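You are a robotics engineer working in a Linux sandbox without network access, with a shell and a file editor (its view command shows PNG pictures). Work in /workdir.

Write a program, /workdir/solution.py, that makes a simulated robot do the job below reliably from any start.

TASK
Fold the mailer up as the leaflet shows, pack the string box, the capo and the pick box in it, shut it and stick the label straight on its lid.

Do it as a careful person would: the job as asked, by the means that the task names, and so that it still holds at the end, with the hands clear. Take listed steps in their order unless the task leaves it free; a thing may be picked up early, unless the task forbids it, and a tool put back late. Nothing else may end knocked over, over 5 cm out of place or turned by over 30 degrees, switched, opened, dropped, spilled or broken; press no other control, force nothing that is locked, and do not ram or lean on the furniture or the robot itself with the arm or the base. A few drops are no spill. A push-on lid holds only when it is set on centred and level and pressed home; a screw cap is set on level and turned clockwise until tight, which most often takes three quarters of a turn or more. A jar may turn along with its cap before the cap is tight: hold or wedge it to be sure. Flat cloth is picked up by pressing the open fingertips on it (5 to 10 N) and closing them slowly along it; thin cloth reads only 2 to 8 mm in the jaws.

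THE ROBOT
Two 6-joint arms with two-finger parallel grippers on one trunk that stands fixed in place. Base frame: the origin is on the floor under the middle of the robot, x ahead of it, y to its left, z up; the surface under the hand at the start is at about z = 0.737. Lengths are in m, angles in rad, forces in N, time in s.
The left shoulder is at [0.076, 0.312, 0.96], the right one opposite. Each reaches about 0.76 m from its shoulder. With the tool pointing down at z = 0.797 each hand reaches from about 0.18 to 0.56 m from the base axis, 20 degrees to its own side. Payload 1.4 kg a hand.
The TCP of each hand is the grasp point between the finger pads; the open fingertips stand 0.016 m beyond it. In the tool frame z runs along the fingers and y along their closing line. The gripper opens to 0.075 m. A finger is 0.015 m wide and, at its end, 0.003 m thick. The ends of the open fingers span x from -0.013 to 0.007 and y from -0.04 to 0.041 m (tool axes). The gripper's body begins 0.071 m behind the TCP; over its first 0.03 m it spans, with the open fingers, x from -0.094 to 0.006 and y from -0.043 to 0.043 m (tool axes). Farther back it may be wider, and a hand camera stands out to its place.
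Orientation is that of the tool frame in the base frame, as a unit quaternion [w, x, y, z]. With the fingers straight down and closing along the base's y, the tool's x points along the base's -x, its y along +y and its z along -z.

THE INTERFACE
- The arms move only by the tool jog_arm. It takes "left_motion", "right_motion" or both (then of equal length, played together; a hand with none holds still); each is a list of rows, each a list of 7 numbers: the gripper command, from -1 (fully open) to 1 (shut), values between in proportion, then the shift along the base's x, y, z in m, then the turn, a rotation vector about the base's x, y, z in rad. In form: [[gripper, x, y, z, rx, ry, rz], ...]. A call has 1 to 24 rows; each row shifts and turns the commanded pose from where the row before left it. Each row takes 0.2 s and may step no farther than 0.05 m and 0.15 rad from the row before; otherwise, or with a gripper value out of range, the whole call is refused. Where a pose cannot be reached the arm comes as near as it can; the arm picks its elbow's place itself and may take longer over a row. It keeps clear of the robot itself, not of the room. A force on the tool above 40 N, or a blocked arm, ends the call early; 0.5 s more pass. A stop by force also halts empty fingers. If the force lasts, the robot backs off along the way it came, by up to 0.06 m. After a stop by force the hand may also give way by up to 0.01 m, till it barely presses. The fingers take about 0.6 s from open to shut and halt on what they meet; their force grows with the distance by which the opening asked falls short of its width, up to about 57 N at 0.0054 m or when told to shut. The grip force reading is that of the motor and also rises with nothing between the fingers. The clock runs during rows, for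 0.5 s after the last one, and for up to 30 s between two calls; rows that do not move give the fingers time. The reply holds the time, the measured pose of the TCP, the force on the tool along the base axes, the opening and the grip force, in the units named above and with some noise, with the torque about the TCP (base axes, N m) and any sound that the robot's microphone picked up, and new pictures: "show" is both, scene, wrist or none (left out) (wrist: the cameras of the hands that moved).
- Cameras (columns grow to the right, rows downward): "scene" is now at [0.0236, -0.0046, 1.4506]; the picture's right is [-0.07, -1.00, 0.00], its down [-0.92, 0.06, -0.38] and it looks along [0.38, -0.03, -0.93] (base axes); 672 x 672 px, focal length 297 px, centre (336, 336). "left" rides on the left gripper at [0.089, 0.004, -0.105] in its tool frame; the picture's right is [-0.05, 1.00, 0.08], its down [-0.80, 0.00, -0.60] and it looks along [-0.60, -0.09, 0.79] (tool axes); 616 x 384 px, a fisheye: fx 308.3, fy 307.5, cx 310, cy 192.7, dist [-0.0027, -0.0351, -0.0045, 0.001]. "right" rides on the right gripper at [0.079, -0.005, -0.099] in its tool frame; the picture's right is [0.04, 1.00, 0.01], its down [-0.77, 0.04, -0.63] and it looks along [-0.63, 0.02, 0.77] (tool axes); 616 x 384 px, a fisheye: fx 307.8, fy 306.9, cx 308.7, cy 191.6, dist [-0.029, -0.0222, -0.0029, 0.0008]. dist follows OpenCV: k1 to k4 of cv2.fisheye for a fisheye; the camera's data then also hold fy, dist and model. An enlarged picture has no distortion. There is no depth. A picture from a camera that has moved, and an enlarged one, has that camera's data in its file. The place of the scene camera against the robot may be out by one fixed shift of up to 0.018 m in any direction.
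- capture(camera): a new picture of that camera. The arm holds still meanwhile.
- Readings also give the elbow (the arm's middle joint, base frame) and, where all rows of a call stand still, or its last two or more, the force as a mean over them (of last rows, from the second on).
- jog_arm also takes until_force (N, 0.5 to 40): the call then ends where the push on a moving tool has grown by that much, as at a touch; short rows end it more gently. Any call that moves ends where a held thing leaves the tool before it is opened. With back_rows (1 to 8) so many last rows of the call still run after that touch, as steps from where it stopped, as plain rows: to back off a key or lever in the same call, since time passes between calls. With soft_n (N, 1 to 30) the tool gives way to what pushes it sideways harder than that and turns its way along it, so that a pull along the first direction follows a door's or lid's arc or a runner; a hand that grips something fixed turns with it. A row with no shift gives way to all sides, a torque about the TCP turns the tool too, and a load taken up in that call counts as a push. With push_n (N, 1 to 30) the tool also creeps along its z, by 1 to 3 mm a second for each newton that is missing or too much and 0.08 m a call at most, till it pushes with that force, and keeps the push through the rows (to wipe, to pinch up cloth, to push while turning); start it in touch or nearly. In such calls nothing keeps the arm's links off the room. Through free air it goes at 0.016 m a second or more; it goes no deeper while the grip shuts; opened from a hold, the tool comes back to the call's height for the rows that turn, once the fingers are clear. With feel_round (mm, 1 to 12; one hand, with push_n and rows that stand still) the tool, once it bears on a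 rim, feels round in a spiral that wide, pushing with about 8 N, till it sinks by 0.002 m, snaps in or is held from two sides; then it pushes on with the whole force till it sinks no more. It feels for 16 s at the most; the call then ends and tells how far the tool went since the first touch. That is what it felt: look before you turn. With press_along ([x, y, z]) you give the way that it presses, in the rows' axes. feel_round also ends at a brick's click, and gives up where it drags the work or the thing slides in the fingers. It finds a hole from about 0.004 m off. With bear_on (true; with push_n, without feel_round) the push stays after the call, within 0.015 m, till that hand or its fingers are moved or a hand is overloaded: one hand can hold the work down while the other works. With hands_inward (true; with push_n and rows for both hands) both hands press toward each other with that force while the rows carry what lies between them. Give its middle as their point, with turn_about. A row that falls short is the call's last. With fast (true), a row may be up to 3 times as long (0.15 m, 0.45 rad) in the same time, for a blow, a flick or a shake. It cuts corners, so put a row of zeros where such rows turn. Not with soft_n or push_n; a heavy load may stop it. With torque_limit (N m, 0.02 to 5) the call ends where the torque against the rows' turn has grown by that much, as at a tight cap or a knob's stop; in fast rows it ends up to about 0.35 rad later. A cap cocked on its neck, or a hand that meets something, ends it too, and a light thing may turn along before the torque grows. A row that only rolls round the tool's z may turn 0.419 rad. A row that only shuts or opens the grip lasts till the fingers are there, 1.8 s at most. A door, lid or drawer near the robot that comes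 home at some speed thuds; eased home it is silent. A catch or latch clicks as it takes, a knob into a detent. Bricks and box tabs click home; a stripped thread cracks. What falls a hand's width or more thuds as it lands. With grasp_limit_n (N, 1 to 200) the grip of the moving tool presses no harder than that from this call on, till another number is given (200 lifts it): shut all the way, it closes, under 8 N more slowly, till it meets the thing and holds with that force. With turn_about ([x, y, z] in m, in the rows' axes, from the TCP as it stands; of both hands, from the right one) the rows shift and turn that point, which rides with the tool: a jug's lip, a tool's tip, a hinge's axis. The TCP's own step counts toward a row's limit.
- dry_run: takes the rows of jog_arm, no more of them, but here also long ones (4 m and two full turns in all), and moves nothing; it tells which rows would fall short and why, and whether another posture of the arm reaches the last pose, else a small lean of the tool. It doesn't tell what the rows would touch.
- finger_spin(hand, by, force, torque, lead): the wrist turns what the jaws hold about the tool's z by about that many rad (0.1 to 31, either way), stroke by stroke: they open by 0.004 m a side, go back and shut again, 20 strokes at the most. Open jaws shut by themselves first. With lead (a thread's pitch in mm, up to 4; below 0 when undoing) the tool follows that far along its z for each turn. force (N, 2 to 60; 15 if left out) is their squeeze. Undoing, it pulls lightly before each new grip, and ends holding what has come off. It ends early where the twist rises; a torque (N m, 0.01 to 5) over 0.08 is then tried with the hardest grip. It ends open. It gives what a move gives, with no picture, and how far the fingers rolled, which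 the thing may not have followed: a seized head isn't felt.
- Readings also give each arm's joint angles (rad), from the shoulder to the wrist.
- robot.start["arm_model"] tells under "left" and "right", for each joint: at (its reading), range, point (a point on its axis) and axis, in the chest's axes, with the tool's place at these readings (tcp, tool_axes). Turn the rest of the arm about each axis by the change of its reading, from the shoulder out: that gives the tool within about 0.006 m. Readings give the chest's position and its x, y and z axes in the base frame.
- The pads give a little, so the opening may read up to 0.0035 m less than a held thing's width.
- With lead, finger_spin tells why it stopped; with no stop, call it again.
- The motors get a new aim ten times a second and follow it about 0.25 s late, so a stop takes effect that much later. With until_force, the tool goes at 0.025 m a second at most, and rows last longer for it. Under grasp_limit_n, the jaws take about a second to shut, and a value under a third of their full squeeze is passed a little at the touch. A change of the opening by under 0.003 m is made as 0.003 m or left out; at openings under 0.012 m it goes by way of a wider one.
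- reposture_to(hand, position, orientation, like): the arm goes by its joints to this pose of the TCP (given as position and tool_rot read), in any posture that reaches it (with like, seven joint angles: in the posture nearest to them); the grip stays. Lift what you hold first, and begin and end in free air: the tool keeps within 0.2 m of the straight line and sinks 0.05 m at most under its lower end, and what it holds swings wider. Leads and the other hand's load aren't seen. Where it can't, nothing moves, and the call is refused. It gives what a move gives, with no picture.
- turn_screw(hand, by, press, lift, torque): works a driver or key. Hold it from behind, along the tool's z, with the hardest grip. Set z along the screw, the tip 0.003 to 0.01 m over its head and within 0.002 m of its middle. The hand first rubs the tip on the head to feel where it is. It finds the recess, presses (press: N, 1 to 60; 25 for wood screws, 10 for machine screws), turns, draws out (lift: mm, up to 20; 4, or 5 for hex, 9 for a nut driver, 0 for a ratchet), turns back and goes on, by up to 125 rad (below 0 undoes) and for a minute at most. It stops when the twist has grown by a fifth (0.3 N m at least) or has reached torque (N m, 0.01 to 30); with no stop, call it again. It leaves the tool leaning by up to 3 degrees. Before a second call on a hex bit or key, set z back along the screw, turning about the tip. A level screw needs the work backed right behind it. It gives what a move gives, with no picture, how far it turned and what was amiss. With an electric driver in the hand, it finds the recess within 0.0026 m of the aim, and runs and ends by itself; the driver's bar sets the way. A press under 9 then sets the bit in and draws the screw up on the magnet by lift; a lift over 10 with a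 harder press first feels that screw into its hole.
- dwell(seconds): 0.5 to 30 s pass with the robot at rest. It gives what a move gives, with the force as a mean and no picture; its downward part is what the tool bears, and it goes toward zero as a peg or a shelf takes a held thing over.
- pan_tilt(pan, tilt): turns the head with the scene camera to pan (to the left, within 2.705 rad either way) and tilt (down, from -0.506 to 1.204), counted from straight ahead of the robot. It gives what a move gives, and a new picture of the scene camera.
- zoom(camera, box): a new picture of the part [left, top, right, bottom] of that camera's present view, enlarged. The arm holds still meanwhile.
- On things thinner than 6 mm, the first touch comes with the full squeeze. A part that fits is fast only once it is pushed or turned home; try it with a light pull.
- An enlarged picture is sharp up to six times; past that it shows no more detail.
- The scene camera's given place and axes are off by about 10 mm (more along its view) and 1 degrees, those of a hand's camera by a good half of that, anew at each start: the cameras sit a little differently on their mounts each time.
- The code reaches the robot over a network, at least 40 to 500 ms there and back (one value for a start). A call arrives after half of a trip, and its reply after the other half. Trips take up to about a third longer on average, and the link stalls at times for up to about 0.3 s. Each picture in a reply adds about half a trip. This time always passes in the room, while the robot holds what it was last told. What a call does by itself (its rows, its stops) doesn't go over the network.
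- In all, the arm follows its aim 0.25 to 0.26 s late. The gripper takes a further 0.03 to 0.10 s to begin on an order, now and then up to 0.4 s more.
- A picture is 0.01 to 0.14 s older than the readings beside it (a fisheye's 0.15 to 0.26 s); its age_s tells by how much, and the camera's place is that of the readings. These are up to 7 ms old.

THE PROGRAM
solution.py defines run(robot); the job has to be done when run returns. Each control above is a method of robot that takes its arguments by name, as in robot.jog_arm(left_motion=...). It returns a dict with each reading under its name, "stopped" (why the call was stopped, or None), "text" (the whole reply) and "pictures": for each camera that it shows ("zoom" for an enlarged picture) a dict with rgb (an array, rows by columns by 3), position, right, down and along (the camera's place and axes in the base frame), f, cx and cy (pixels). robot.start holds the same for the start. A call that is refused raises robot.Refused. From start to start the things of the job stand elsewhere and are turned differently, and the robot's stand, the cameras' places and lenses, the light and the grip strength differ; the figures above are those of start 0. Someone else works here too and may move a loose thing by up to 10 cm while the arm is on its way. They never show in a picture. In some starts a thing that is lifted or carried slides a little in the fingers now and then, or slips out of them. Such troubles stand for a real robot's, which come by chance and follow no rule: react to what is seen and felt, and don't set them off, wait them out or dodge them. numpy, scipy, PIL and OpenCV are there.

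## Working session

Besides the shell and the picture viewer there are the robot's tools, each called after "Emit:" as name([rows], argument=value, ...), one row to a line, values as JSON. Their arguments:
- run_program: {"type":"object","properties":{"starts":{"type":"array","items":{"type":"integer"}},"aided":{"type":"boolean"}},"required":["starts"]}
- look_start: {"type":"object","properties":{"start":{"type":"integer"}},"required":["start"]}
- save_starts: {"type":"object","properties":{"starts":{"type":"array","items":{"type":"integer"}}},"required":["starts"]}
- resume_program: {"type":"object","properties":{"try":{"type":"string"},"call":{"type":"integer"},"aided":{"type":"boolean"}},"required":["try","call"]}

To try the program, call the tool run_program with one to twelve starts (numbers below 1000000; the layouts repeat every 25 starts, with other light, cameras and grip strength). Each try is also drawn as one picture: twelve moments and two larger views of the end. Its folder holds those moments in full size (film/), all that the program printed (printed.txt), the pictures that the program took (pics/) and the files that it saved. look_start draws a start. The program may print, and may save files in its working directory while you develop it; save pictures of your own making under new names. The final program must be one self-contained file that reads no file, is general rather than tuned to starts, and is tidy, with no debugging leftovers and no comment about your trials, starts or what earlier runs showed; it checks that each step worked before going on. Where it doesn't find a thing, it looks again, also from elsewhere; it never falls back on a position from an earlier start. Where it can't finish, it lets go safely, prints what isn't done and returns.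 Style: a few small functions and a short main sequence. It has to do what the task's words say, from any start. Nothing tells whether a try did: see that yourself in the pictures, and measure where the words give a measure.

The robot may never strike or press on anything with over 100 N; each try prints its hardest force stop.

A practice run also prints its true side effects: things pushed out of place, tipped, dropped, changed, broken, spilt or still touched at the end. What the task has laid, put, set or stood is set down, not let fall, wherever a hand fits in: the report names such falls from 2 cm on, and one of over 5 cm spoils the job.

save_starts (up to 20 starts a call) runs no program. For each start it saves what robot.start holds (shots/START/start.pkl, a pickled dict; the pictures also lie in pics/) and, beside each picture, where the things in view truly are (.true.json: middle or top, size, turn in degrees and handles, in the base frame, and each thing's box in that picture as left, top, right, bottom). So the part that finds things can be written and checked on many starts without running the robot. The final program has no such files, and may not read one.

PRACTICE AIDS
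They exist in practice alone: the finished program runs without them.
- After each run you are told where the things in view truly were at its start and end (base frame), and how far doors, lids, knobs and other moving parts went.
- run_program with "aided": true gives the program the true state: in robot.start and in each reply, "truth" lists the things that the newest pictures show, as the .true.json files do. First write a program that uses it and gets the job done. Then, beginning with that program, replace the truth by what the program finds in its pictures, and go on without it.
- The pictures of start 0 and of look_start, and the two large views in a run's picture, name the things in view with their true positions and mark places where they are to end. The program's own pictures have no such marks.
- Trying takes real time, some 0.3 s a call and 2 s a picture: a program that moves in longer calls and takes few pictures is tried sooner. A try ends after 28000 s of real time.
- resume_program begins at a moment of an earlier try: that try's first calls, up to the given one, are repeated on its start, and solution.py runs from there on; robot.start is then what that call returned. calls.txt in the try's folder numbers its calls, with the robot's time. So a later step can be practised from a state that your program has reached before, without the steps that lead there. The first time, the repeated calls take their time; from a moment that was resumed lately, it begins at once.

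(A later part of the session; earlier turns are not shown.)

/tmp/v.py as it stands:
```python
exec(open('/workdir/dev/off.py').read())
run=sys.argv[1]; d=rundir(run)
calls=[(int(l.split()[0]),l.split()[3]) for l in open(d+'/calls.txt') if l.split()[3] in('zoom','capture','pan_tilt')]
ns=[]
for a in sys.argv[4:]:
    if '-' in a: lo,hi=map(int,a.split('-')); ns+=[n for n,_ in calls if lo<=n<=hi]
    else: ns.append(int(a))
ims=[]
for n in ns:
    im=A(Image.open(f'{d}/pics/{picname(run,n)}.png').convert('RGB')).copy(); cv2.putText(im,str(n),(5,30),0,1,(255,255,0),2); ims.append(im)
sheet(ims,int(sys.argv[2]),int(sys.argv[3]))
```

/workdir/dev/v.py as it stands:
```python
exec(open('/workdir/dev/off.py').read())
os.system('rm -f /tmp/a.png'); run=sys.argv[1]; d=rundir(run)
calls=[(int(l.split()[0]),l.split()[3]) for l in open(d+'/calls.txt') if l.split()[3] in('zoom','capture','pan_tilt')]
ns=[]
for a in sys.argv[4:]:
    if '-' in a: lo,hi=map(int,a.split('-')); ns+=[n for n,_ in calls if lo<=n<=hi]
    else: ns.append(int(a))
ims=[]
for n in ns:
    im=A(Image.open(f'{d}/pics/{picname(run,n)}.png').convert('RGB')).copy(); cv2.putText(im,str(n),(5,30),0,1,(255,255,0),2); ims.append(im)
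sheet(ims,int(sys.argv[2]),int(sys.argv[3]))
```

```bash
cd /workdir && cat src/f_find.py
```

```text
# ---------------------------------------------------------------- finding things

TABLE = 0.74        # the table's height, to within 0.015 m
LABEL_HEIGHT = 0.0744
# The things to pack: size, and weights of log red, green and blue whose least sum marks the colour.
ITEMS = {"string box": ((0.086, 0.043, 0.020), [(1, -1, 0), (0.6, 0, -0.6)]),
         "pick box": ((0.055, 0.038, 0.020), [(-1, 1, 0), (0, 1, -1)]),
         "capo": ((0.070, 0.040, 0.022), [(-1, 0, 1), (0, -1, 1)])}
NAME_FIELD = A([0.885, 0.455])      # the share of their length and width that the white field on top takes up


def rectangle(length, width, n=8):
    """Points along a rectangle's sides and their outward normals."""
    s = (np.arange(n) + 0.5) / n - 0.5
    rows = A([(length * (a / 2 + b * t), width * (b / 2 + a * t), 0, a, b, 0) for a, b in ((1, 0), (0, 1), (-1, 0), (0, -1)) for t in s])
    return rows[:, :3], rows[:, 3:]


def search_outline(view, image, outline, near, within, yaws, step=0.005):
    """Score, place and yaw where a level outline, within (x, y) of a point, best matches steps down in an image."""
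    grid = np.stack(np.meshgrid(np.arange(-0.1, 1.2, step), np.arange(-0.9, 1.1, step), near[2:], indexing="ij"), -1)[:, :, 0]
    uv = view.project(grid)
    slope = np.stack(np.gradient(cv2.GaussianBlur(sample(image, uv), (0, 0), 1.2)), -1) * view.sees(uv)[..., None]
    slope = (slope / (np.linalg.norm(slope, axis=-1, keepdims=True) + 0.03)).astype(np.float32)
    allowed = (np.abs(grid - near)[..., :2] < within).all(-1)
    n, found = int(np.linalg.norm(outline[0], axis=1).max() / step) + 1, []
    for yaw in yaws:
        points, normals = (a @ rot(UP * yaw).T[:, :2] for a in outline)
        kernel = np.zeros((2 * n + 1, 2 * n + 1, 2), np.float32)
        np.add.at(kernel, tuple((np.round(points / step).astype(int) + n).T), -normals / len(points))
        score = sum(cv2.filter2D(slope[..., k], -1, kernel[..., k]) for k in (0, 1)) * allowed
        found.append((score.max(), grid.reshape(-1, 3)[score.argmax()], yaw))
    return max(found, key=lambda f: f[0])


def find_rectangles(view, image, size, centre, far):
    """The level rectangles of about this size, around centre and at its height, that are bright in an image; the plainest first."""
    step = max(far / 400, size[1] / 100)
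    grid = centre + np.stack(np.meshgrid(*[np.arange(-far, far, step)] * 2, 0), -1)[:, :, 0]
    uv, found = view.project(grid), []
    plan = np.where(view.sees(uv), sample(image, uv), image.min())
    for level in np.arange(np.percentile(image, 20), plan.max(), 0.03):
        for outline in cv2.findContours((plan > level).astype(np.uint8), cv2.RETR_LIST, cv2.CHAIN_APPROX_SIMPLE)[0]:
            if not 0.7 < -cv2.contourArea(outline, True) * step ** 2 / np.prod(size) < 1.5:
                continue
            corner = outline.min((0, 1)) - 1
            solid = cv2.fillPoly(np.zeros(np.ptp(outline, (0, 1))[::-1] + 3, np.uint8), [outline - corner], 1)
            solid = np.argwhere(cv2.morphologyEx(solid, cv2.MORPH_OPEN, disc(size[1] / 4 / step)).T) + corner
            (x, y), (a, b), yaw = cv2.minAreaRect(solid if len(solid) else corner[None])
            sides = A([max(a, b), min(a, b), 0]) * step
            if np.abs(sides[:2] / size - 1).max() < 0.17 and len(solid) > 0.9 * (a + 0.5) * (b + 0.5):
                found.append(Block(grid[0, 0] + [x * step, y * step, 0], rot(UP * rad((yaw + 90 * (a >= b)) % 180 - 90)), sides / 2))
    groups = {tuple(k for k, b in enumerate(found) if np.linalg.norm(b.middle - a.middle) < size[1] / 2) for a in found}
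    return [found[group[len(group) // 2]] for group in sorted(groups, key=len, reverse=True) if len(group) > 2]


def find_label(view, centre, far):
    return next(iter(find_rectangles(view, whiteness(view.rgb), (0.09, 0.06), centre + UP * LABEL_HEIGHT, far)), None)


def find_item(name, view, centre, far):
    """Find a box by the white field on its top and the colour of its rim."""
    (*size, height), weights = ITEMS[name]
    colour, found = (np.log(view.rgb + 8.0) @ A(weights).T).min(2), [(0, None)]
    fields = find_rectangles(view, whiteness(view.rgb), size * NAME_FIELD, centre + UP * (height + 0.004), far)
    for (middle, axes, half), side in product(fields, (1, -1)):
        half = A([*half[:2] / NAME_FIELD, height / 2])
        middle = middle + axes @ (half * [0, 0.3 * side, -1])
        rim, out = (a @ axes.T for a in rectangle(*2 * half[:2] - 0.004))
        rim += middle - np.outer(np.sign(((view.p - middle - rim) * out).sum(1)), UP * half[2])
        tints = sample(colour, view.project(rim))
        if np.percentile(tints, 75) > 0.2:
            found.append((tints.mean(), Block(middle, axes, half)))
    return max(found, key=lambda f: f[0])[1]


def locate(rig, name, near):
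    """Find a thing with the head's camera: first near a place, then all over the table, with the arms here and there."""
    find, table = find_label if name == "label" else partial(find_item, name), rig.at(0, 0) * UP
    spots = sorted(([0.52, y, 0] for y in (0.65, 0.35, 0.05, -0.25, -0.55)), key=lambda spot: abs(spot[1] - near[1]))
    for swing, count in ((0.9, 2), (-0.4, 5), (0.9, 5), (0.3, 5)):
        rig.park(swing)
        for centre in A([near * LEVEL] + spots[:count]) + table:
            found = find(rig.close_view(centre, 0.25), centre, 0.27)
            if found:
                return found
    raise Trouble(f"the {name} is not to be seen")


def find_border(view, image, length, near, within, yaws):
    """The space beyond the line across the table, near a point, at which an image steps up."""
    line = np.outer(np.linspace(-0.5, 0.5, 41), [0, length, 0])
    _, middle, yaw = search_outline(view, image, (line, 0 * line + [-1, 0, 0]), near, within, yaws)
    return Block(middle + rot(UP * yaw) @ [0.5, 0, 0], rot(UP * yaw), A([0.5, length, 0.3]))


def note_label(rig, label):
    rig.obstacles["label"] = label
    rig.obstacles["feeder"] = Block(label.middle + label.axes @ [0.038, 0, -0.037], label.axes, A([0.06, 0.061, 0.037]))
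    free = max(0.24, (label.middle - TRUNK_CORNER) @ label.axes[:, 1])
    rig.obstacles["room"] = Block(label.middle - label.axes @ [0, free + 0.5, 0], label.axes, A([1, 0.5, 0.23]))


def survey(rig):
    """Find what stands on the table, and its front edge."""
    things, middle = rig.obstacles, rig.at(0, 0)
    note_label(rig, locate(rig, "label", middle + [0.09, -0.31, 0]))
    near = middle + [0.05, 0.33, 0]
    for name in ITEMS:
        things[name] = locate(rig, name, near)
        near = things[name].middle * LEVEL + middle * UP
    view, row = rig.close_view(near, 0.25), things["pick box"].middle - things["string box"].middle
    trays = [tray for tray in find_rectangles(view, brownness(view.rgb), (0.28, 0.17), near + UP * 0.005, 0.25) if tray.distance(near) < 0.02]
    tray = trays[0] if trays else Block(near, frame(UP, x=row), A([0.15, 0.095, 0]))
    things["tray"] = tray._replace(half=tray.half + UP * 0.005)
    view, ahead = rig.close_view(middle + [0.1, 0, 0], 0.5), things["label"].axes[:, 0]
    yaws = np.arcsin(ahead[1]) + rad(np.arange(-6, 7, 1.5))
    rig.table = find_border(view, -brownness(view.rgb), 0.8, middle - [0.17, 0, 0], (0.11, 0.01), yaws)
    things["leaflet"] = find_border(view, whiteness(view.rgb), 0.36, rig.table.middle, (0.04, 0.08), yaws)


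def find_blank(rig):
    """Lay the cut pattern on the blank in the head's pictures."""
    world, cut = rig.world, ~EDGE_CREASE & ~EDGE_SLIT & (EDGE_PANEL > 0)
    outline = EDGE_POINT[cut], np.cross(EDGE_WAY[cut], UP)
    rig.park(0.3)
    for swing in (0.9, 0.9, 0.3):
        view = rig.turn_head(0, 1.15)
        _, middle, yaw = search_outline(view, brownness(view.rgb), outline, A([0.47, 0, TABLE]), (0.28, 0.45), rad(np.arange(-270, 90, 3)))
        world.reset(world.BOX, [*middle, 0, 0, yaw], [0.03, 0.03, 0.012, 0, 0, 0.06])
        rig.obstacles.setdefault("room", Block(A([0, min(middle[1], 0) - 0.97, TABLE]), np.eye(3), A([1, 0.5, 0.3])))
        rig.park(swing)
        if world.see(rig.close_view(rig.at(0, 60), 0.29), WIDE):
            return
    raise Trouble("the flat mailer is not to be seen")


def calibrate(rig, hand):
    """Show the blank to a hand's camera from many sides, to learn where that hand truly is."""
    world, arm, poses = rig.world, rig.arms[hand], []
    for (u, v), (tilt, R) in product(((-50, 0), (50, 0), (0, 60), (0, 130)), LEANS):
        sight = R @ [-0.089, 0, 0.121]
        if tilt < 50 and sight[2] < -0.09:
            poses.append(Pose(rig.at(u, v) + sight * 0.09 / sight[2], R, OPEN))
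    cost, balls = rig.rate(hand, [(0, [pose]) for pose in poses], world.card())
    poses = [pose for pose, c, room in zip(poses, cost, rig.room(balls) - RADII) if c < 0.5 and room.min() > 0.05]
    joints = A([arm.inverse(pose.p, pose.R) for pose in poses]) * [1.5, 1, 1, 1, 1.5, 0.7]
    visited, views = [np.linalg.norm(joints - joints.mean(0), axis=1).argmin()], []
    while len(views) < 8 and len(visited) < 14:
        rig.travel({hand: poses[visited[-1]], OTHER[hand]: rig.parked(OTHER[hand])})
        view = rig.view(hand)
        if world.see(view, WIDE, world.search_turn(view)):
            views.append(view)
        apart = np.linalg.norm(joints[:, None] - joints[visited], axis=2)
        visited.append((apart.min(1) - 0.25 * apart[:, -1]).argmax())
    return len(views) > 5 and world.see_fingertips(views)


def get_bearings(rig):
    """Find everything and learn the errors of the arms and cameras, over again if the blank does not stay where it was."""
    for _ in range(3):
        rig.world = World(rig.arms)
        find_blank(rig)
        survey(rig)
        if all(calibrate(rig, hand) for hand in HANDS):
            rig.park()
            if rig.world.see(rig.close_view(rig.at(0, 60), 0.29)):
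                rig.world.reset(slice(None), rig.world.x, 0)
                return survey(rig)
    raise Trouble("the cameras do not agree on where the blank lies")


def look(rig, *searches):
    """Find the mailer again with the head's camera. Each search holds, for some creases, the angles to choose from."""
    world, start = rig.world, rig.world.x.copy()
    for far, swing in ((120, 1.2), (280, 1.2), (280, 0.6), (0, 0)):
        if world.find(rig.close_view(rig.at(0, 50, 30), 0.275), *searches):
            return
        world.x = start.copy()
        if far:
            rig.park(swing)
            view = rig.close_view(rig.at(0, 50, 30), 0.25 + far / 1000)
            walls = [{name: range(0, 101, 3)} for name in ("front", "back", "lid") if name not in world.locked and far > 200]
            world.find(view, *walls, *searches, slides=list(world.likely_slides(view, far)))
    raise Trouble("the mailer is not to be made out")
```

```bash
cd /workdir && cat dev/off.py dev/ev.py; (time ./mo all) 2>&1 | tail -15 | cut -c1-200
```

```text
"""offline: load src + dbg, restore a mark, load a picture as a View"""
import sys,glob,json,pickle,zlib,base64,os
sys.path.insert(0,'/workdir'); sys.path.insert(0,'/workdir/dev')
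from PIL import Image
from m import rundir
from mock import Mock
exec(compile(''.join(open(f).read()+'\n' for f in sorted(glob.glob('/workdir/src/*.py')))+open('/workdir/dev/dbg.py').read(),'all','exec'))
def load(run,name):
    global STATE
    d=rundir(run) if run!='mock' else '/tmp/mock'
    STATE=[base64.b64encode(zlib.compress(open(f'{d}/mark_{name}.pkl','rb').read()))]; r=restore(Mock(int(d.split('start')[-1])%25 if run!='mock' else 13)); r.offline=1; return r
def picture(rig,run,pic):
    f=glob.glob(f'{rundir(run)}/pics/{pic}*.png')[0]; d=json.load(open(f[:-3]+'json')); d['rgb']=A(Image.open(f).convert('RGB'))
    n=f[:-4].split('_')[-1]; return View(d,'scene' if n=='zoom' else n,rig.now,rig.arms)
def mockrig(n):
    rig=RIG[0]=Rig(Mock(n)); rig.stage=''; mock_bearings(rig); return rig
def records(run):
    out=[]
    with open(rundir(run)+'/data.pkl','rb') as f:
        while True:
            try: out.append(dict(pickle.load(f),run=run))
            except EOFError: return out
def stage(rig,r):
    rig.now.update(r['now']); rig.world.x,rig.world.P=r['x'].copy(),r['P'].copy(); rig.n=r['n']; return rig.world.aim(picture(rig,r['run'],picname(r['run'],r['n'])))
def picname(run,n):
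    d=rundir(run); calls=[int(l.split()[0]) for l in open(d+'/calls.txt') if l.split()[3] in('zoom','capture','pan_tilt')]
    pics=sorted((os.path.basename(f)[:-4] for f in glob.glob(d+'/pics/*.png') if '/000_' not in f),key=lambda s:int(s.split('_')[0]))
    return pics[calls.index(n)-len(calls)]
def sheet(ims,cols,w):
    ims=[cv2.resize(i,(w,i.shape[0]*w//i.shape[1]),interpolation=cv2.INTER_AREA) for i in ims]; h=max(i.shape[0] for i in ims)
    M=np.zeros((h*-(-len(ims)//cols),w*cols,3),np.uint8)
    for k,i in enumerate(ims): M[k//cols*h:k//cols*h+i.shape[0],k%cols*w:k%cols*w+w]=i if i.ndim==3 else i[...,None]
    Image.fromarray(M).save('/tmp/a.png')
exec(open('/workdir/dev/off.py').read())
print=builtins.print
def drawn(rig,v,text=''):
    c=cv2.resize(rig.world.sketch(v),None,fx=2,fy=2); im=v.rgb.astype(float); a=c[...,1:].max(2)[...,None]/255*.55
    im=(im*(1-a)+a*np.where(c[...,1:2]>c[...,2:],[0,120,255],[0,255,0])).astype(np.uint8)
    uv,g=v.marks
    for q in uv[~g]: cv2.circle(im,(int(q[0]+.5),int(q[1]+.5)),1,(255,0,0),-1)
    im=np.ascontiguousarray(im[70:590] if v.name=='scene' else im); cv2.putText(im,text,(5,im.shape[0]-10),0,.8,(255,255,0),2); return im
if __name__=='__main__':
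  ims=[]
  for arg in sys.argv[1:]:
    run,*ns=arg.split(','); rig=load('102_start3',0) if not glob.glob(rundir(run)+'/mark_*') else load(run,min(int(f.split('_')[-1][:-4]) for f in glob.glob(rundir(run)+'/mark_*'))); w=rig.world; est=None
    for r in records(run):
        if r['searches'] is None or ns and str(r['n']) not in ns: continue
        v=stage(rig,r); w.locked=r.get('locked') or {k:w.angle(k)+(k in FORE) for k in CREASES if r['stage'] and any(abs(w.angle(k)-a)<1e-3 for a in(88,90,84,96)) and not any(k in c for c in r['searches']) and (k in FORE or w.angle('outer'+k[-1] if k[-1] in'LR' else 'lid')>80) and not any('outer'+k[-1] in c for c in r['searches'])}
        r['searches']=[{k:range(-30,121,3) if 'ear' in k and max(a)>100 else a for k,a in c.items()} for c in r['searches']]; t=time.time(); ok=w.find(v,*r['searches']); TRUTH['mailer']=r['box']
        names=[k for c in r['searches'] for k in c]
        print(run[4:],r['n'],'%.2f'%v.share,box_error(rig),'%.1fs'%(time.time()-t),' '.join(f"{'*'*(k in names)}{k}={a:.0f}~{w.angle(k):.0f}" for k,a in r['angles'].items() if abs(a-w.angle(k))>6 and k not in w.locked))
        if ns: ims.append(drawn(rig,v,str(r['n'])))
  if ims: sheet(ims,3 if len(ims)>4 else 2,560 if len(ims)>4 else 672)
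371 - shutting the lid 0 t=672
371   plan 6 0s l[ 40  97 261] t35@-167 c@174 | r[93 99 69] t52@9 c@-85
393 - shutting the lid 1 t=705
393   plan 0 0s l[-33  25 218] t26@161 c@-176
414 - sticking the label on 0 t=733
414   best 0 r[308 101 101] t55@-82 c@8
414   plan 2 0s r[ 17   5 192] t34@-90 c@-0 | l[17 25 75] t55@142 c@-146
422   best 9 r[ 17   5 192] t34@-90 c@-0 | l[17 25 75] t55@142 c@-146
435   best 0 l[ 0 38 75] t0@-180 c@142
446 END ok t=822 real 121 cpu 121
mock calls 446 t 821.9999999999998

real	2m1.322s
user	1m59.507s
sys	0m1.976s
```

```bash
cd /workdir && awk '$1>=470' runs/109_start16/calls.txt | grep -E "zoom|capture" | head -20 | cut -c1-100; ./tr 109_start16 470 | head -20; python3 dev/v.py 109_start16 3 560 486-500
```

```text
470 901.6 s zoom
473 906.2 s capture
483 921.4 s zoom
490 933.2 s zoom
491 933.6 s zoom
492 933.9 s zoom
494 937.9 s zoom
495 938.2 s zoom
496 938.6 s zoom
497 939.0 s zoom
498 939.4 s zoom
499 939.7 s zoom
501 943.7 s zoom
502 944.0 s zoom
503 944.3 s zoom
504 944.7 s zoom
505 945.0 s zoom
506 945.4 s zoom
508 948.3 s zoom
509 948.6 s zoom
470 - packing the string box 0
488 done F3/2 back=89 lid=-1
513 END FAILED packing the string box: Trouble('the string box is not to be seen') t=948 real 1484 cpu 142
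```

View /tmp/a.png

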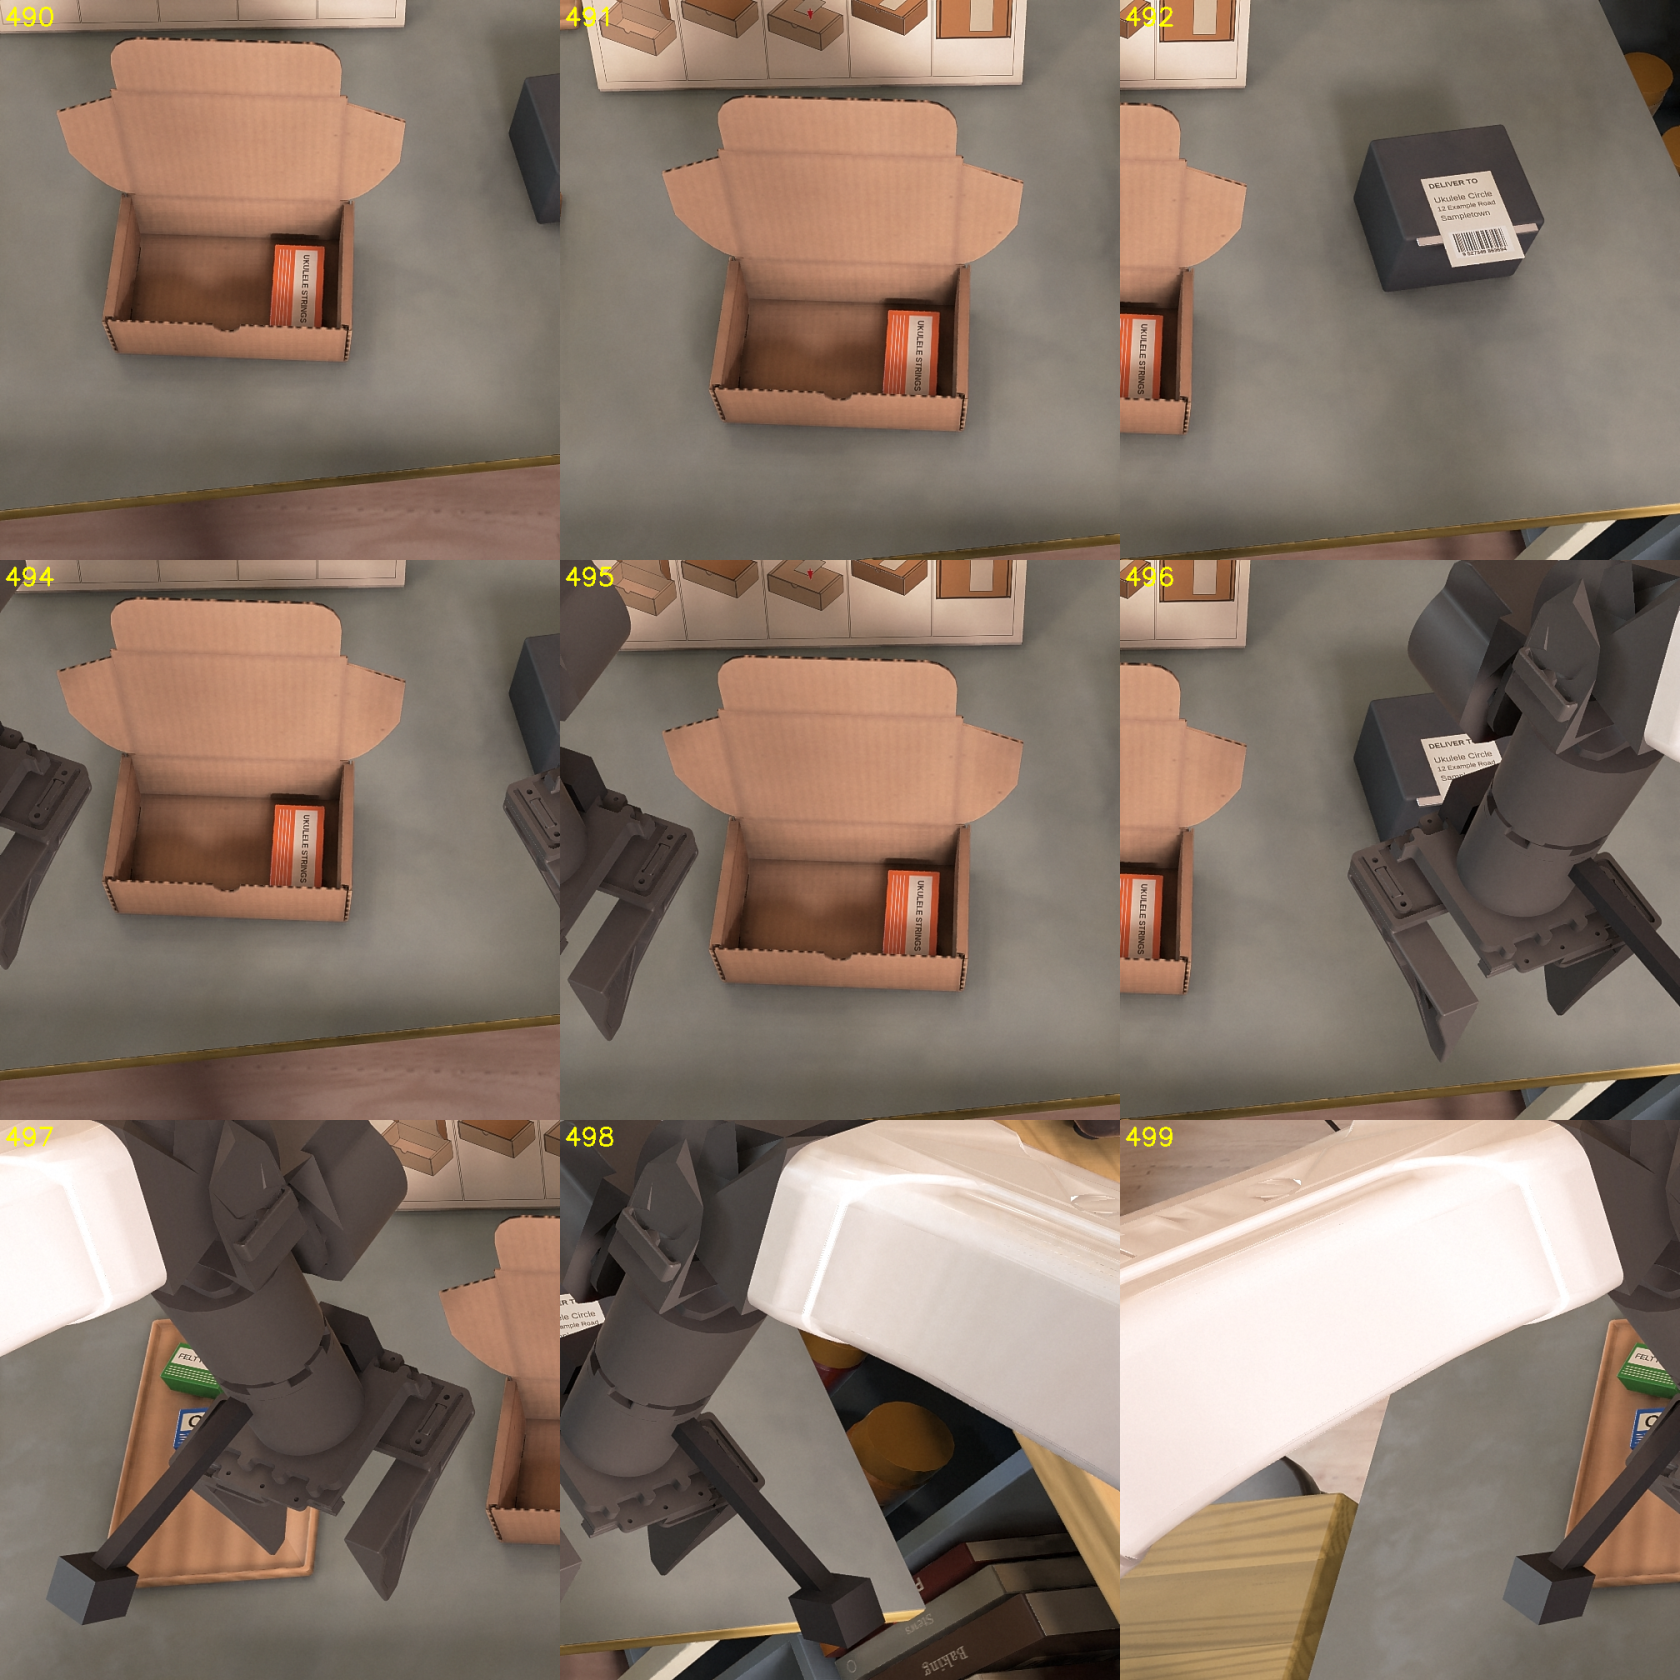

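```bash
cd /workdir && grep -l "packing the" runs/*/trace.txt | tr '\n' ' '; cat src/e_rig.py
```

```text
runs/101_start16/trace.txt runs/102_start13/trace.txt runs/102_start16/trace.txt runs/102_start3/trace.txt runs/102_start9/trace.txt runs/109_start16/trace.txt # ---------------------------------------------------------------- moving

OPEN = 0.075
TRUNK_CORNER = A([0.185, -0.5, 0.868])


class Pose(NamedTuple):
    """A waypoint: the point between the fingertips, the tool's axes, the opening and the force to press with."""
    p: np.ndarray
    R: np.ndarray
    gap: float = 0.0
    force: np.ndarray = np.zeros(3)

    def toward(self, other, share):
        return Pose(self.p + (other.p - self.p) * share, rot(rotvec(other.R @ self.R.T) * share) @ self.R,
                    other.gap, self.force + (other.force - self.force) * share)

    def moved(self, by=0.0, **changes):
        return self._replace(p=self.p + by, **changes)

    def eased(self, by=0.0, **changes):
        """The pose without its force."""
        return self.moved(by, force=np.zeros(3), **changes)

    def back(self, distance, **changes):
        """The pose drawn back along the fingers."""
        return self.eased(-distance * self.R[:, 2], **changes)

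    def carried(self, R, t):
        return Pose(R @ self.p + t, R @ self.R, self.gap, R @ self.force)


class Way(list):
    """Waypoints in named stretches."""

    def __init__(self, **stretches):
        super().__init__(pose for stretch in stretches.values() for pose in stretch)
        vars(self).update(stretches)

    def carried(self, R, t):
        return Way(**{name: [pose.carried(R, t) for pose in stretch] for name, stretch in vars(self).items()})


class Block(NamedTuple):
    middle: np.ndarray
    axes: np.ndarray
    half: np.ndarray

    def distance(self, points):
        beyond = np.abs((points - self.middle) @ self.axes) - self.half
        return np.linalg.norm(np.maximum(beyond, 0), axis=-1) + np.minimum(beyond.max(-1), 0)


class Rig:
    """The robot, moved by true fingertip poses."""

    sounds, adrift = "", False

    def __init__(self, robot):
        self.robot, self.now = robot, dict(robot.start)
        self.arms = {h: Arm(self.now, h) for h in HANDS}
        self.world = World(self.arms)
        self.sent = {h: read_pose(self.now, h) for h in HANDS}      # the command, as the readings would give it
        self.goal = {h: Pose(*self.sent[h], OPEN) for h in HANDS}   # where the fingertips are meant to be
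        self.obstacles = {"robot": Block(TRUNK_CORNER * UP, np.eye(3), np.abs([*TRUNK_CORNER[:2], 0.035]))}
        self.table = Block(np.zeros(3), np.eye(3), A([2, 2, 2]))    # the space over the table, until its edge is seen
        self.trim = {h: np.zeros(3) for h in HANDS}                 # what is added to make up for friction
        self.exits = {}                                             # the ways by which hands let go of what they hold
        self.doubts = []                                            # places where a thing was not seen past the arms

    def call(self, control, **arguments):
        self.now.update(getattr(self.robot, control)(**arguments))
        self.sounds += "".join(re.findall(r"heard:.*", self.now["text"]))
        return self.now

    def heard(self, sound):
        """How often this was heard since the last asking."""
        count, self.sounds = self.sounds.count(sound), ""
        return count

    def gap(self, hand):
        return self.now[hand + "_finger_gap"]

    def joints(self, hand):
        return A(self.now[hand + "_joint angles"])[JOINTS]

    def pose(self, hand):
        self.world.reset(self.world.PLAY[hand], 0, 0)
        return self.world.true_pose(hand, self.joints(hand), *read_pose(self.now, hand))

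    def miss(self, hand):
        return self.goal[hand].p - self.pose(hand)[0]

    def command_for(self, hand, pose):
        """The command that brings the fingertips to a true pose and makes them press as wanted."""
        arm, q = self.arms[hand], self.world.joints_for(hand, pose.p, pose.R, pose.force)
        q -= arm.sag(q)
        beyond = q - np.clip(q, arm.range[:, 0] + 0.01, arm.range[:, 1] - 0.01)
        if (np.abs(beyond) > [0.04, 0.04, 0.5, 0.06, 0.06, 0.15]).any():
            raise Trouble(f"the {hand} hand cannot reach {np.round(pose.p, 3).tolist()}")
        return arm.forward(q - beyond + [0, beyond[2] / 2, 0, beyond[2] / 2, 0, 0])[:2]

    def interpolate(self, ways, step, turn, last):
        """Cut the hands' ways into steps that they take together."""
        steps = {h: [] for h in ways}
        for k in range(max(map(len, ways.values()))):
            to = {h: way[min(k, len(way) - 1)] for h, way in ways.items()}
            n = max(max((np.linalg.norm(to[h].p - last[h].p) + 0.002 * np.linalg.norm(to[h].force - last[h].force)) / step,
                        np.linalg.norm(rotvec(to[h].R @ last[h].R.T)) / turn, k == 0 or to[h].gap != last[h].gap) for h in ways)
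            for h in ways:
                steps[h] += [last[h].toward(to[h], s) for s in np.linspace(0, 1, int(np.ceil(n - 1e-3)) + 1)[1:]]
            last = to
        return steps

    def rows(self, hand, poses):
        """The rows that take a hand's command through these poses."""
        rows = []
        for pose, (p1, R1) in [(pose, self.command_for(hand, pose.moved(self.trim[hand]))) for pose in poses]:
            p0, R0 = self.sent[hand]
            shift, spin = p1 - R1 @ TIP - (p0 - R0 @ TIP), rotvec(R1 @ R0.T)
            shift, spin = shift / max(1, np.linalg.norm(shift) / 0.0499), spin / max(1, np.linalg.norm(spin) / 0.1499)
            self.sent[hand], self.goal[hand] = (p0 - R0 @ TIP + shift + rot(spin) @ R0 @ TIP, rot(spin) @ R0), pose
            rows.append([float(n) for n in (1 - 2 * pose.gap / OPEN, *shift, *spin)])
        return rows

    def move(self, ways, step=0.035, turn=0.13, wait=0, **options):
        """Take the hands along their waypoints. A stop takes both hands' commands back to where they are."""
        steps = {h: way + way[-1:] * wait for h, way in self.interpolate(ways, step, turn, self.goal).items()}
        while any(steps.values()):
            self.call("jog_arm", **{h + "_motion": self.rows(h, way[:24]) for h, way in steps.items()}, **options)
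            done, stopped = 24, self.now["stopped"]
            if stopped or "out of reach" in self.now["text"]:
                meant, self.adrift = dict(self.goal), True
                for h in HANDS:
                    if stopped or h + " hand out of reach" in self.now["text"]:
                        self.sent[h], self.goal[h] = read_pose(self.now, h), Pose(*self.pose(h), meant[h].gap)
                        self.trim[h] = np.zeros(3)
                slip = re.search(r"row (\d+).*left the tool", stopped or "")
                if not slip:
                    raise Trouble("an arm was stopped on its way")
                done = int(slip[1])
                self.move({h: [steps[h][done - 1] if h in steps else meant[h]] for h in HANDS}, step=0.015)
            steps = {h: way[done:] for h, way in steps.items()}

    def push(self, hand, way, **options):
        """Move a hand that pushes the card, while the hand that holds the card down pushes back."""
        hold = self.goal[OTHER[hand]]
        self.move({hand: way, OTHER[hand]: [hold.moved(force=hold.force * UP - 0.8 * pose.force * LEVEL) for pose in way]}, **options)

    def settle(self, *hands, within=0.0015, most=0.008):
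        """Make up for the joints' friction; a hand that presses down keeps its height."""
        for _ in range(4):
            miss = {h: self.miss(h) * (LEVEL if self.goal[h].force.any() else 1) for h in hands}
            miss = {h: m for h, m in miss.items() if np.linalg.norm(m) > within}
            if not miss:
                return
            for h in miss:
                self.trim[h] = np.clip(self.trim[h] + miss[h], -most, most)
            self.move({h: [self.goal[h]] for h in miss})

    def track(self, hand, way, stride=0.014, most=0.03):
        """Push card along waypoints, making up for what the hand stays behind, while the other hand holds against it."""
        other, path = OTHER[hand], self.interpolate({hand: way}, stride / 8, 0.035, self.goal)[hand]
        places, (p0, R0) = A([pose.p for pose in path]), self.pose(other)
        reached, stalls, drift = 0, 0, np.zeros(3)
        while reached < len(path) - 2 and stalls < 4:
            aim = min(reached + 8, len(path) - 1)
            self.push(hand, [path[aim].moved(drift)], step=stride / 1.5)
            p1, R1 = self.pose(other)
            drift = (p1 - p0 + np.cross(rotvec(R1 @ R0.T) * UP, places[aim] - p0) * (self.gap(other) > 0.001)) * LEVEL
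            trim = self.trim[hand] + 0.8 * self.miss(hand)
            self.trim[hand] = trim / max(1, np.linalg.norm(trim) / most)
            misses = np.linalg.norm(places[reached:aim + 1] + drift - self.pose(hand)[0], axis=1)
            gain = (misses - 1e-4 * np.arange(len(misses))).argmin()
            reached, stalls = reached + gain, 0 if gain else stalls + 1
            self.watch(hand, drift)
        self.world.x[self.world.BOX][:3] += (self.pose(other)[0] - p0) * LEVEL

    def watch(self, hand, drift):
        pass

    def room(self, points):
        return np.min([block.distance(points) for block in self.obstacles.values()], 0)

    def rate(self, hand, options, card, tips=0.0):
        """Costs and ball centres of a hand's options (dislike, waypoints). Fingertips that are to touch nothing need that much room."""
        arm, first, radii = self.arms[hand], 0 if tips else 2, np.maximum(RADII, tips * (np.arange(len(RADII)) < 2))
        p, R, gap, force = (A([[pose[k] for pose in way] for _, way in options]) for k in range(4))
        q, sent = arm.inverse(p, R), self.world.joints_for(hand, p, R, force)
        slack, centres = np.minimum(arm.slack(q), arm.slack(sent)).min(1), arm.balls(q, gap)
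        lowest = (R[:, :, 2] @ HAND_CORNERS.T + gap[..., None] * (R[:, :, 2] @ CORNER_SPREAD.T)).min(2) + p[..., 2]
        support = np.where(force[..., 2] < -1, -self.table.distance(p), 1)
        room = np.min([2 * (lowest - self.at(0, 0, 4)[2]), (self.room(centres) - radii).min(2), support], (0, 2))
        cost, fit = np.full(len(options), np.inf), (slack > 0.01) & (room > -0.003)
        near = cKDTree(card).query(centres[fit, :, first:], distance_upper_bound=0.065 + tips)[0] - radii[first:]
        cost[fit] = (short(near, 0.001, 0.0015) + short(near, LEEWAY[first:], 0.007) + short(near, 0.035, 0.025) * (tips > 0)).max(2).sum(1)
        cost += A([o[0] for o in options]) + short(room, 0.02, 0.006) + short(slack, 0.2, 0.07)
        return cost, np.stack([centres, arm.balls(sent, gap)], 2)

    def weigh(self, plans, tips=0.0, least=np.inf):
        """The least cost of the hands' plans (options, card to keep clear of) together, and the ways that have it."""
        plans, rated, ways = {**plans, **{h: ([(0, [self.goal[h]])], None) for h in HANDS if h not in plans}}, [], None
        for hand, (options, card) in plans.items():
            cost, balls = self.rate(hand, options, [-UP] if card is None else card, tips)
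            rated.append((hand, np.zeros(1) if card is None else cost, balls))
            if rated[-1][1].min() >= least:
                return np.inf, None
        (one, cost1, balls1), (two, cost2, balls2) = sorted(rated, key=lambda r: len(r[1]))
        for i in np.argsort(cost1)[:30]:
            for rivals in np.array_split(np.argsort(cost2), 1 + len(cost2) // 100):
                rivals = rivals[cost1[i] + cost2[rivals] < least]
                if not len(rivals):
                    break
                apart = distance_apart(balls1[i], balls2[rivals])
                cost = np.where(apart > -0.003, cost1[i] + cost2[rivals] + short(apart, 0.04, 0.006), np.inf)
                if cost.min() < least:
                    least, ways = cost.min(), {one: plans[one][0][i][1], two: plans[two][0][rivals[cost.argmin()]][1]}
        return (least, ways) if ways else (np.inf, None)

    def best(self, plans, tips=0.0):
        ways = self.weigh(plans, tips)[1]
        if not ways:
            raise Trouble("the arms have no room for a move")
        return {h: ways[h] for h in plans}

    def travel(self, targets, tips=0.004):
        """Take the hands to these poses through free air, with that much room for the fingertips and what they hold."""
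        def ways(hand):
            arm, a, b = self.arms[hand], self.goal[hand], targets[hand]
            q0, q1 = arm.inverse(a.p, a.R), arm.inverse(b.p, b.R)
            line = np.clip(q0 + np.outer(np.interp(range(1, 27), (4, 23), (0, 1)), q1 - q0), *(arm.range + [0.06, -0.06]).T)
            for lift, aside, fold_in in product((0, 0.07, 0.15, 0.25, 0.4, 0.6), (0, 0.15, 0.35), (0, 0.5, 1)):
                detour = A([-aside, -lift * (1 + fold_in), lift * fold_in * 1.2, 0, 0, 0])
                q = np.clip(line + np.outer(np.interp(range(1, 27), (0, 6, 21, 27), (0, 1, 1, 0)), detour),
                            np.minimum(line, arm.range[:, 0] + 0.15), np.maximum(line, arm.range[:, 1] - 0.15))
                yield 4 * np.abs(detour).sum(), [*map(Pose, *arm.forward(q)[:2], [a.gap] * 12 + [b.gap] * 14), b]
        moving = [h for h in targets if not np.allclose(targets[h].p, self.goal[h].p)]
        if moving:
            self.trim.update({h: np.zeros(3) for h in moving})
            best = self.best({h: (list(ways(h)), self.world.card()) for h in moving}, tips)
            self.move({h: way[2::3] for h, way in best.items()}, step=0.045, turn=0.145)

    def parked(self, hand, swing=0.9):
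        """A pose out of the head's sight of the table, turned as near to this far outward as there is room."""
        options = [(3 * abs(angle - swing), [Pose(self.arms[hand].points[0] * LEVEL + turn @ [0.235, 0, 0.95], turn @ DOWN, OPEN)])
                   for angle in np.arange(-0.7, 1.3, 0.1) for turn in [rot(-UP * SIDE[hand] * angle)]]
        return options[self.rate(hand, options, [-UP])[0].argmin()][1][0]

    def park(self, swing=0.9):
        """Take the hands out of the way. A stop leaves their commands off the readings, so these are then set anew."""
        self.travel({h: self.parked(h, swing) for h in HANDS})
        for hand in HANDS * self.adrift:
            (p, R), self.sent[hand] = self.sent[hand], read_pose(self.now, hand)
            with suppress(self.robot.Refused):
                self.call("reposture_to", hand=hand, position=(p - R @ TIP).tolist(), like=self.now[hand + "_joint angles"],
                          orientation=np.roll(Rotation.from_matrix(R).as_quat(), 1).tolist())
                self.sent[hand] = p, R
        self.adrift = False

    def view(self, name):
        self.call("dwell", seconds=0.5)
        return self.world.aim(View(self.call("capture", camera=name)["pictures"][name], name, self.now, self.arms))

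    def close_view(self, centre, half):
        """An enlarged picture of the scene around a point."""
        head = self.head
        head.p, head.R = head.told
        uv, size = head.project(centre), head.f[0] * half / ((centre - head.p) @ head.R[:, 2])
        corner = np.clip(uv - size, 0, A(head.rgb.shape[1::-1]) - 1 - 2 * size).astype(int)
        box = [int(n) for n in (*corner, *(corner + int(2 * size)))]
        return self.world.aim(View(self.call("zoom", camera="scene", box=box)["pictures"]["zoom"], "scene", self.now, self.arms))

    def turn_head(self, pan, tilt):
        self.head = View(self.call("pan_tilt", pan=pan, tilt=tilt)["pictures"]["scene"], "scene", self.now, self.arms)
        return self.head

    # Places and ways in the mailer's frame (mm, degrees).

    def at(self, u, v, w=0):
        R, t = self.world.box()
        return t + R @ A([u, v, w]) / 1000

    def way(self, u, v, w=0):
        return self.world.box()[0] @ unit([u, v, w])

    def local(self, p):
        R, t = self.world.box()
        return (p - t) @ R * 1000
```

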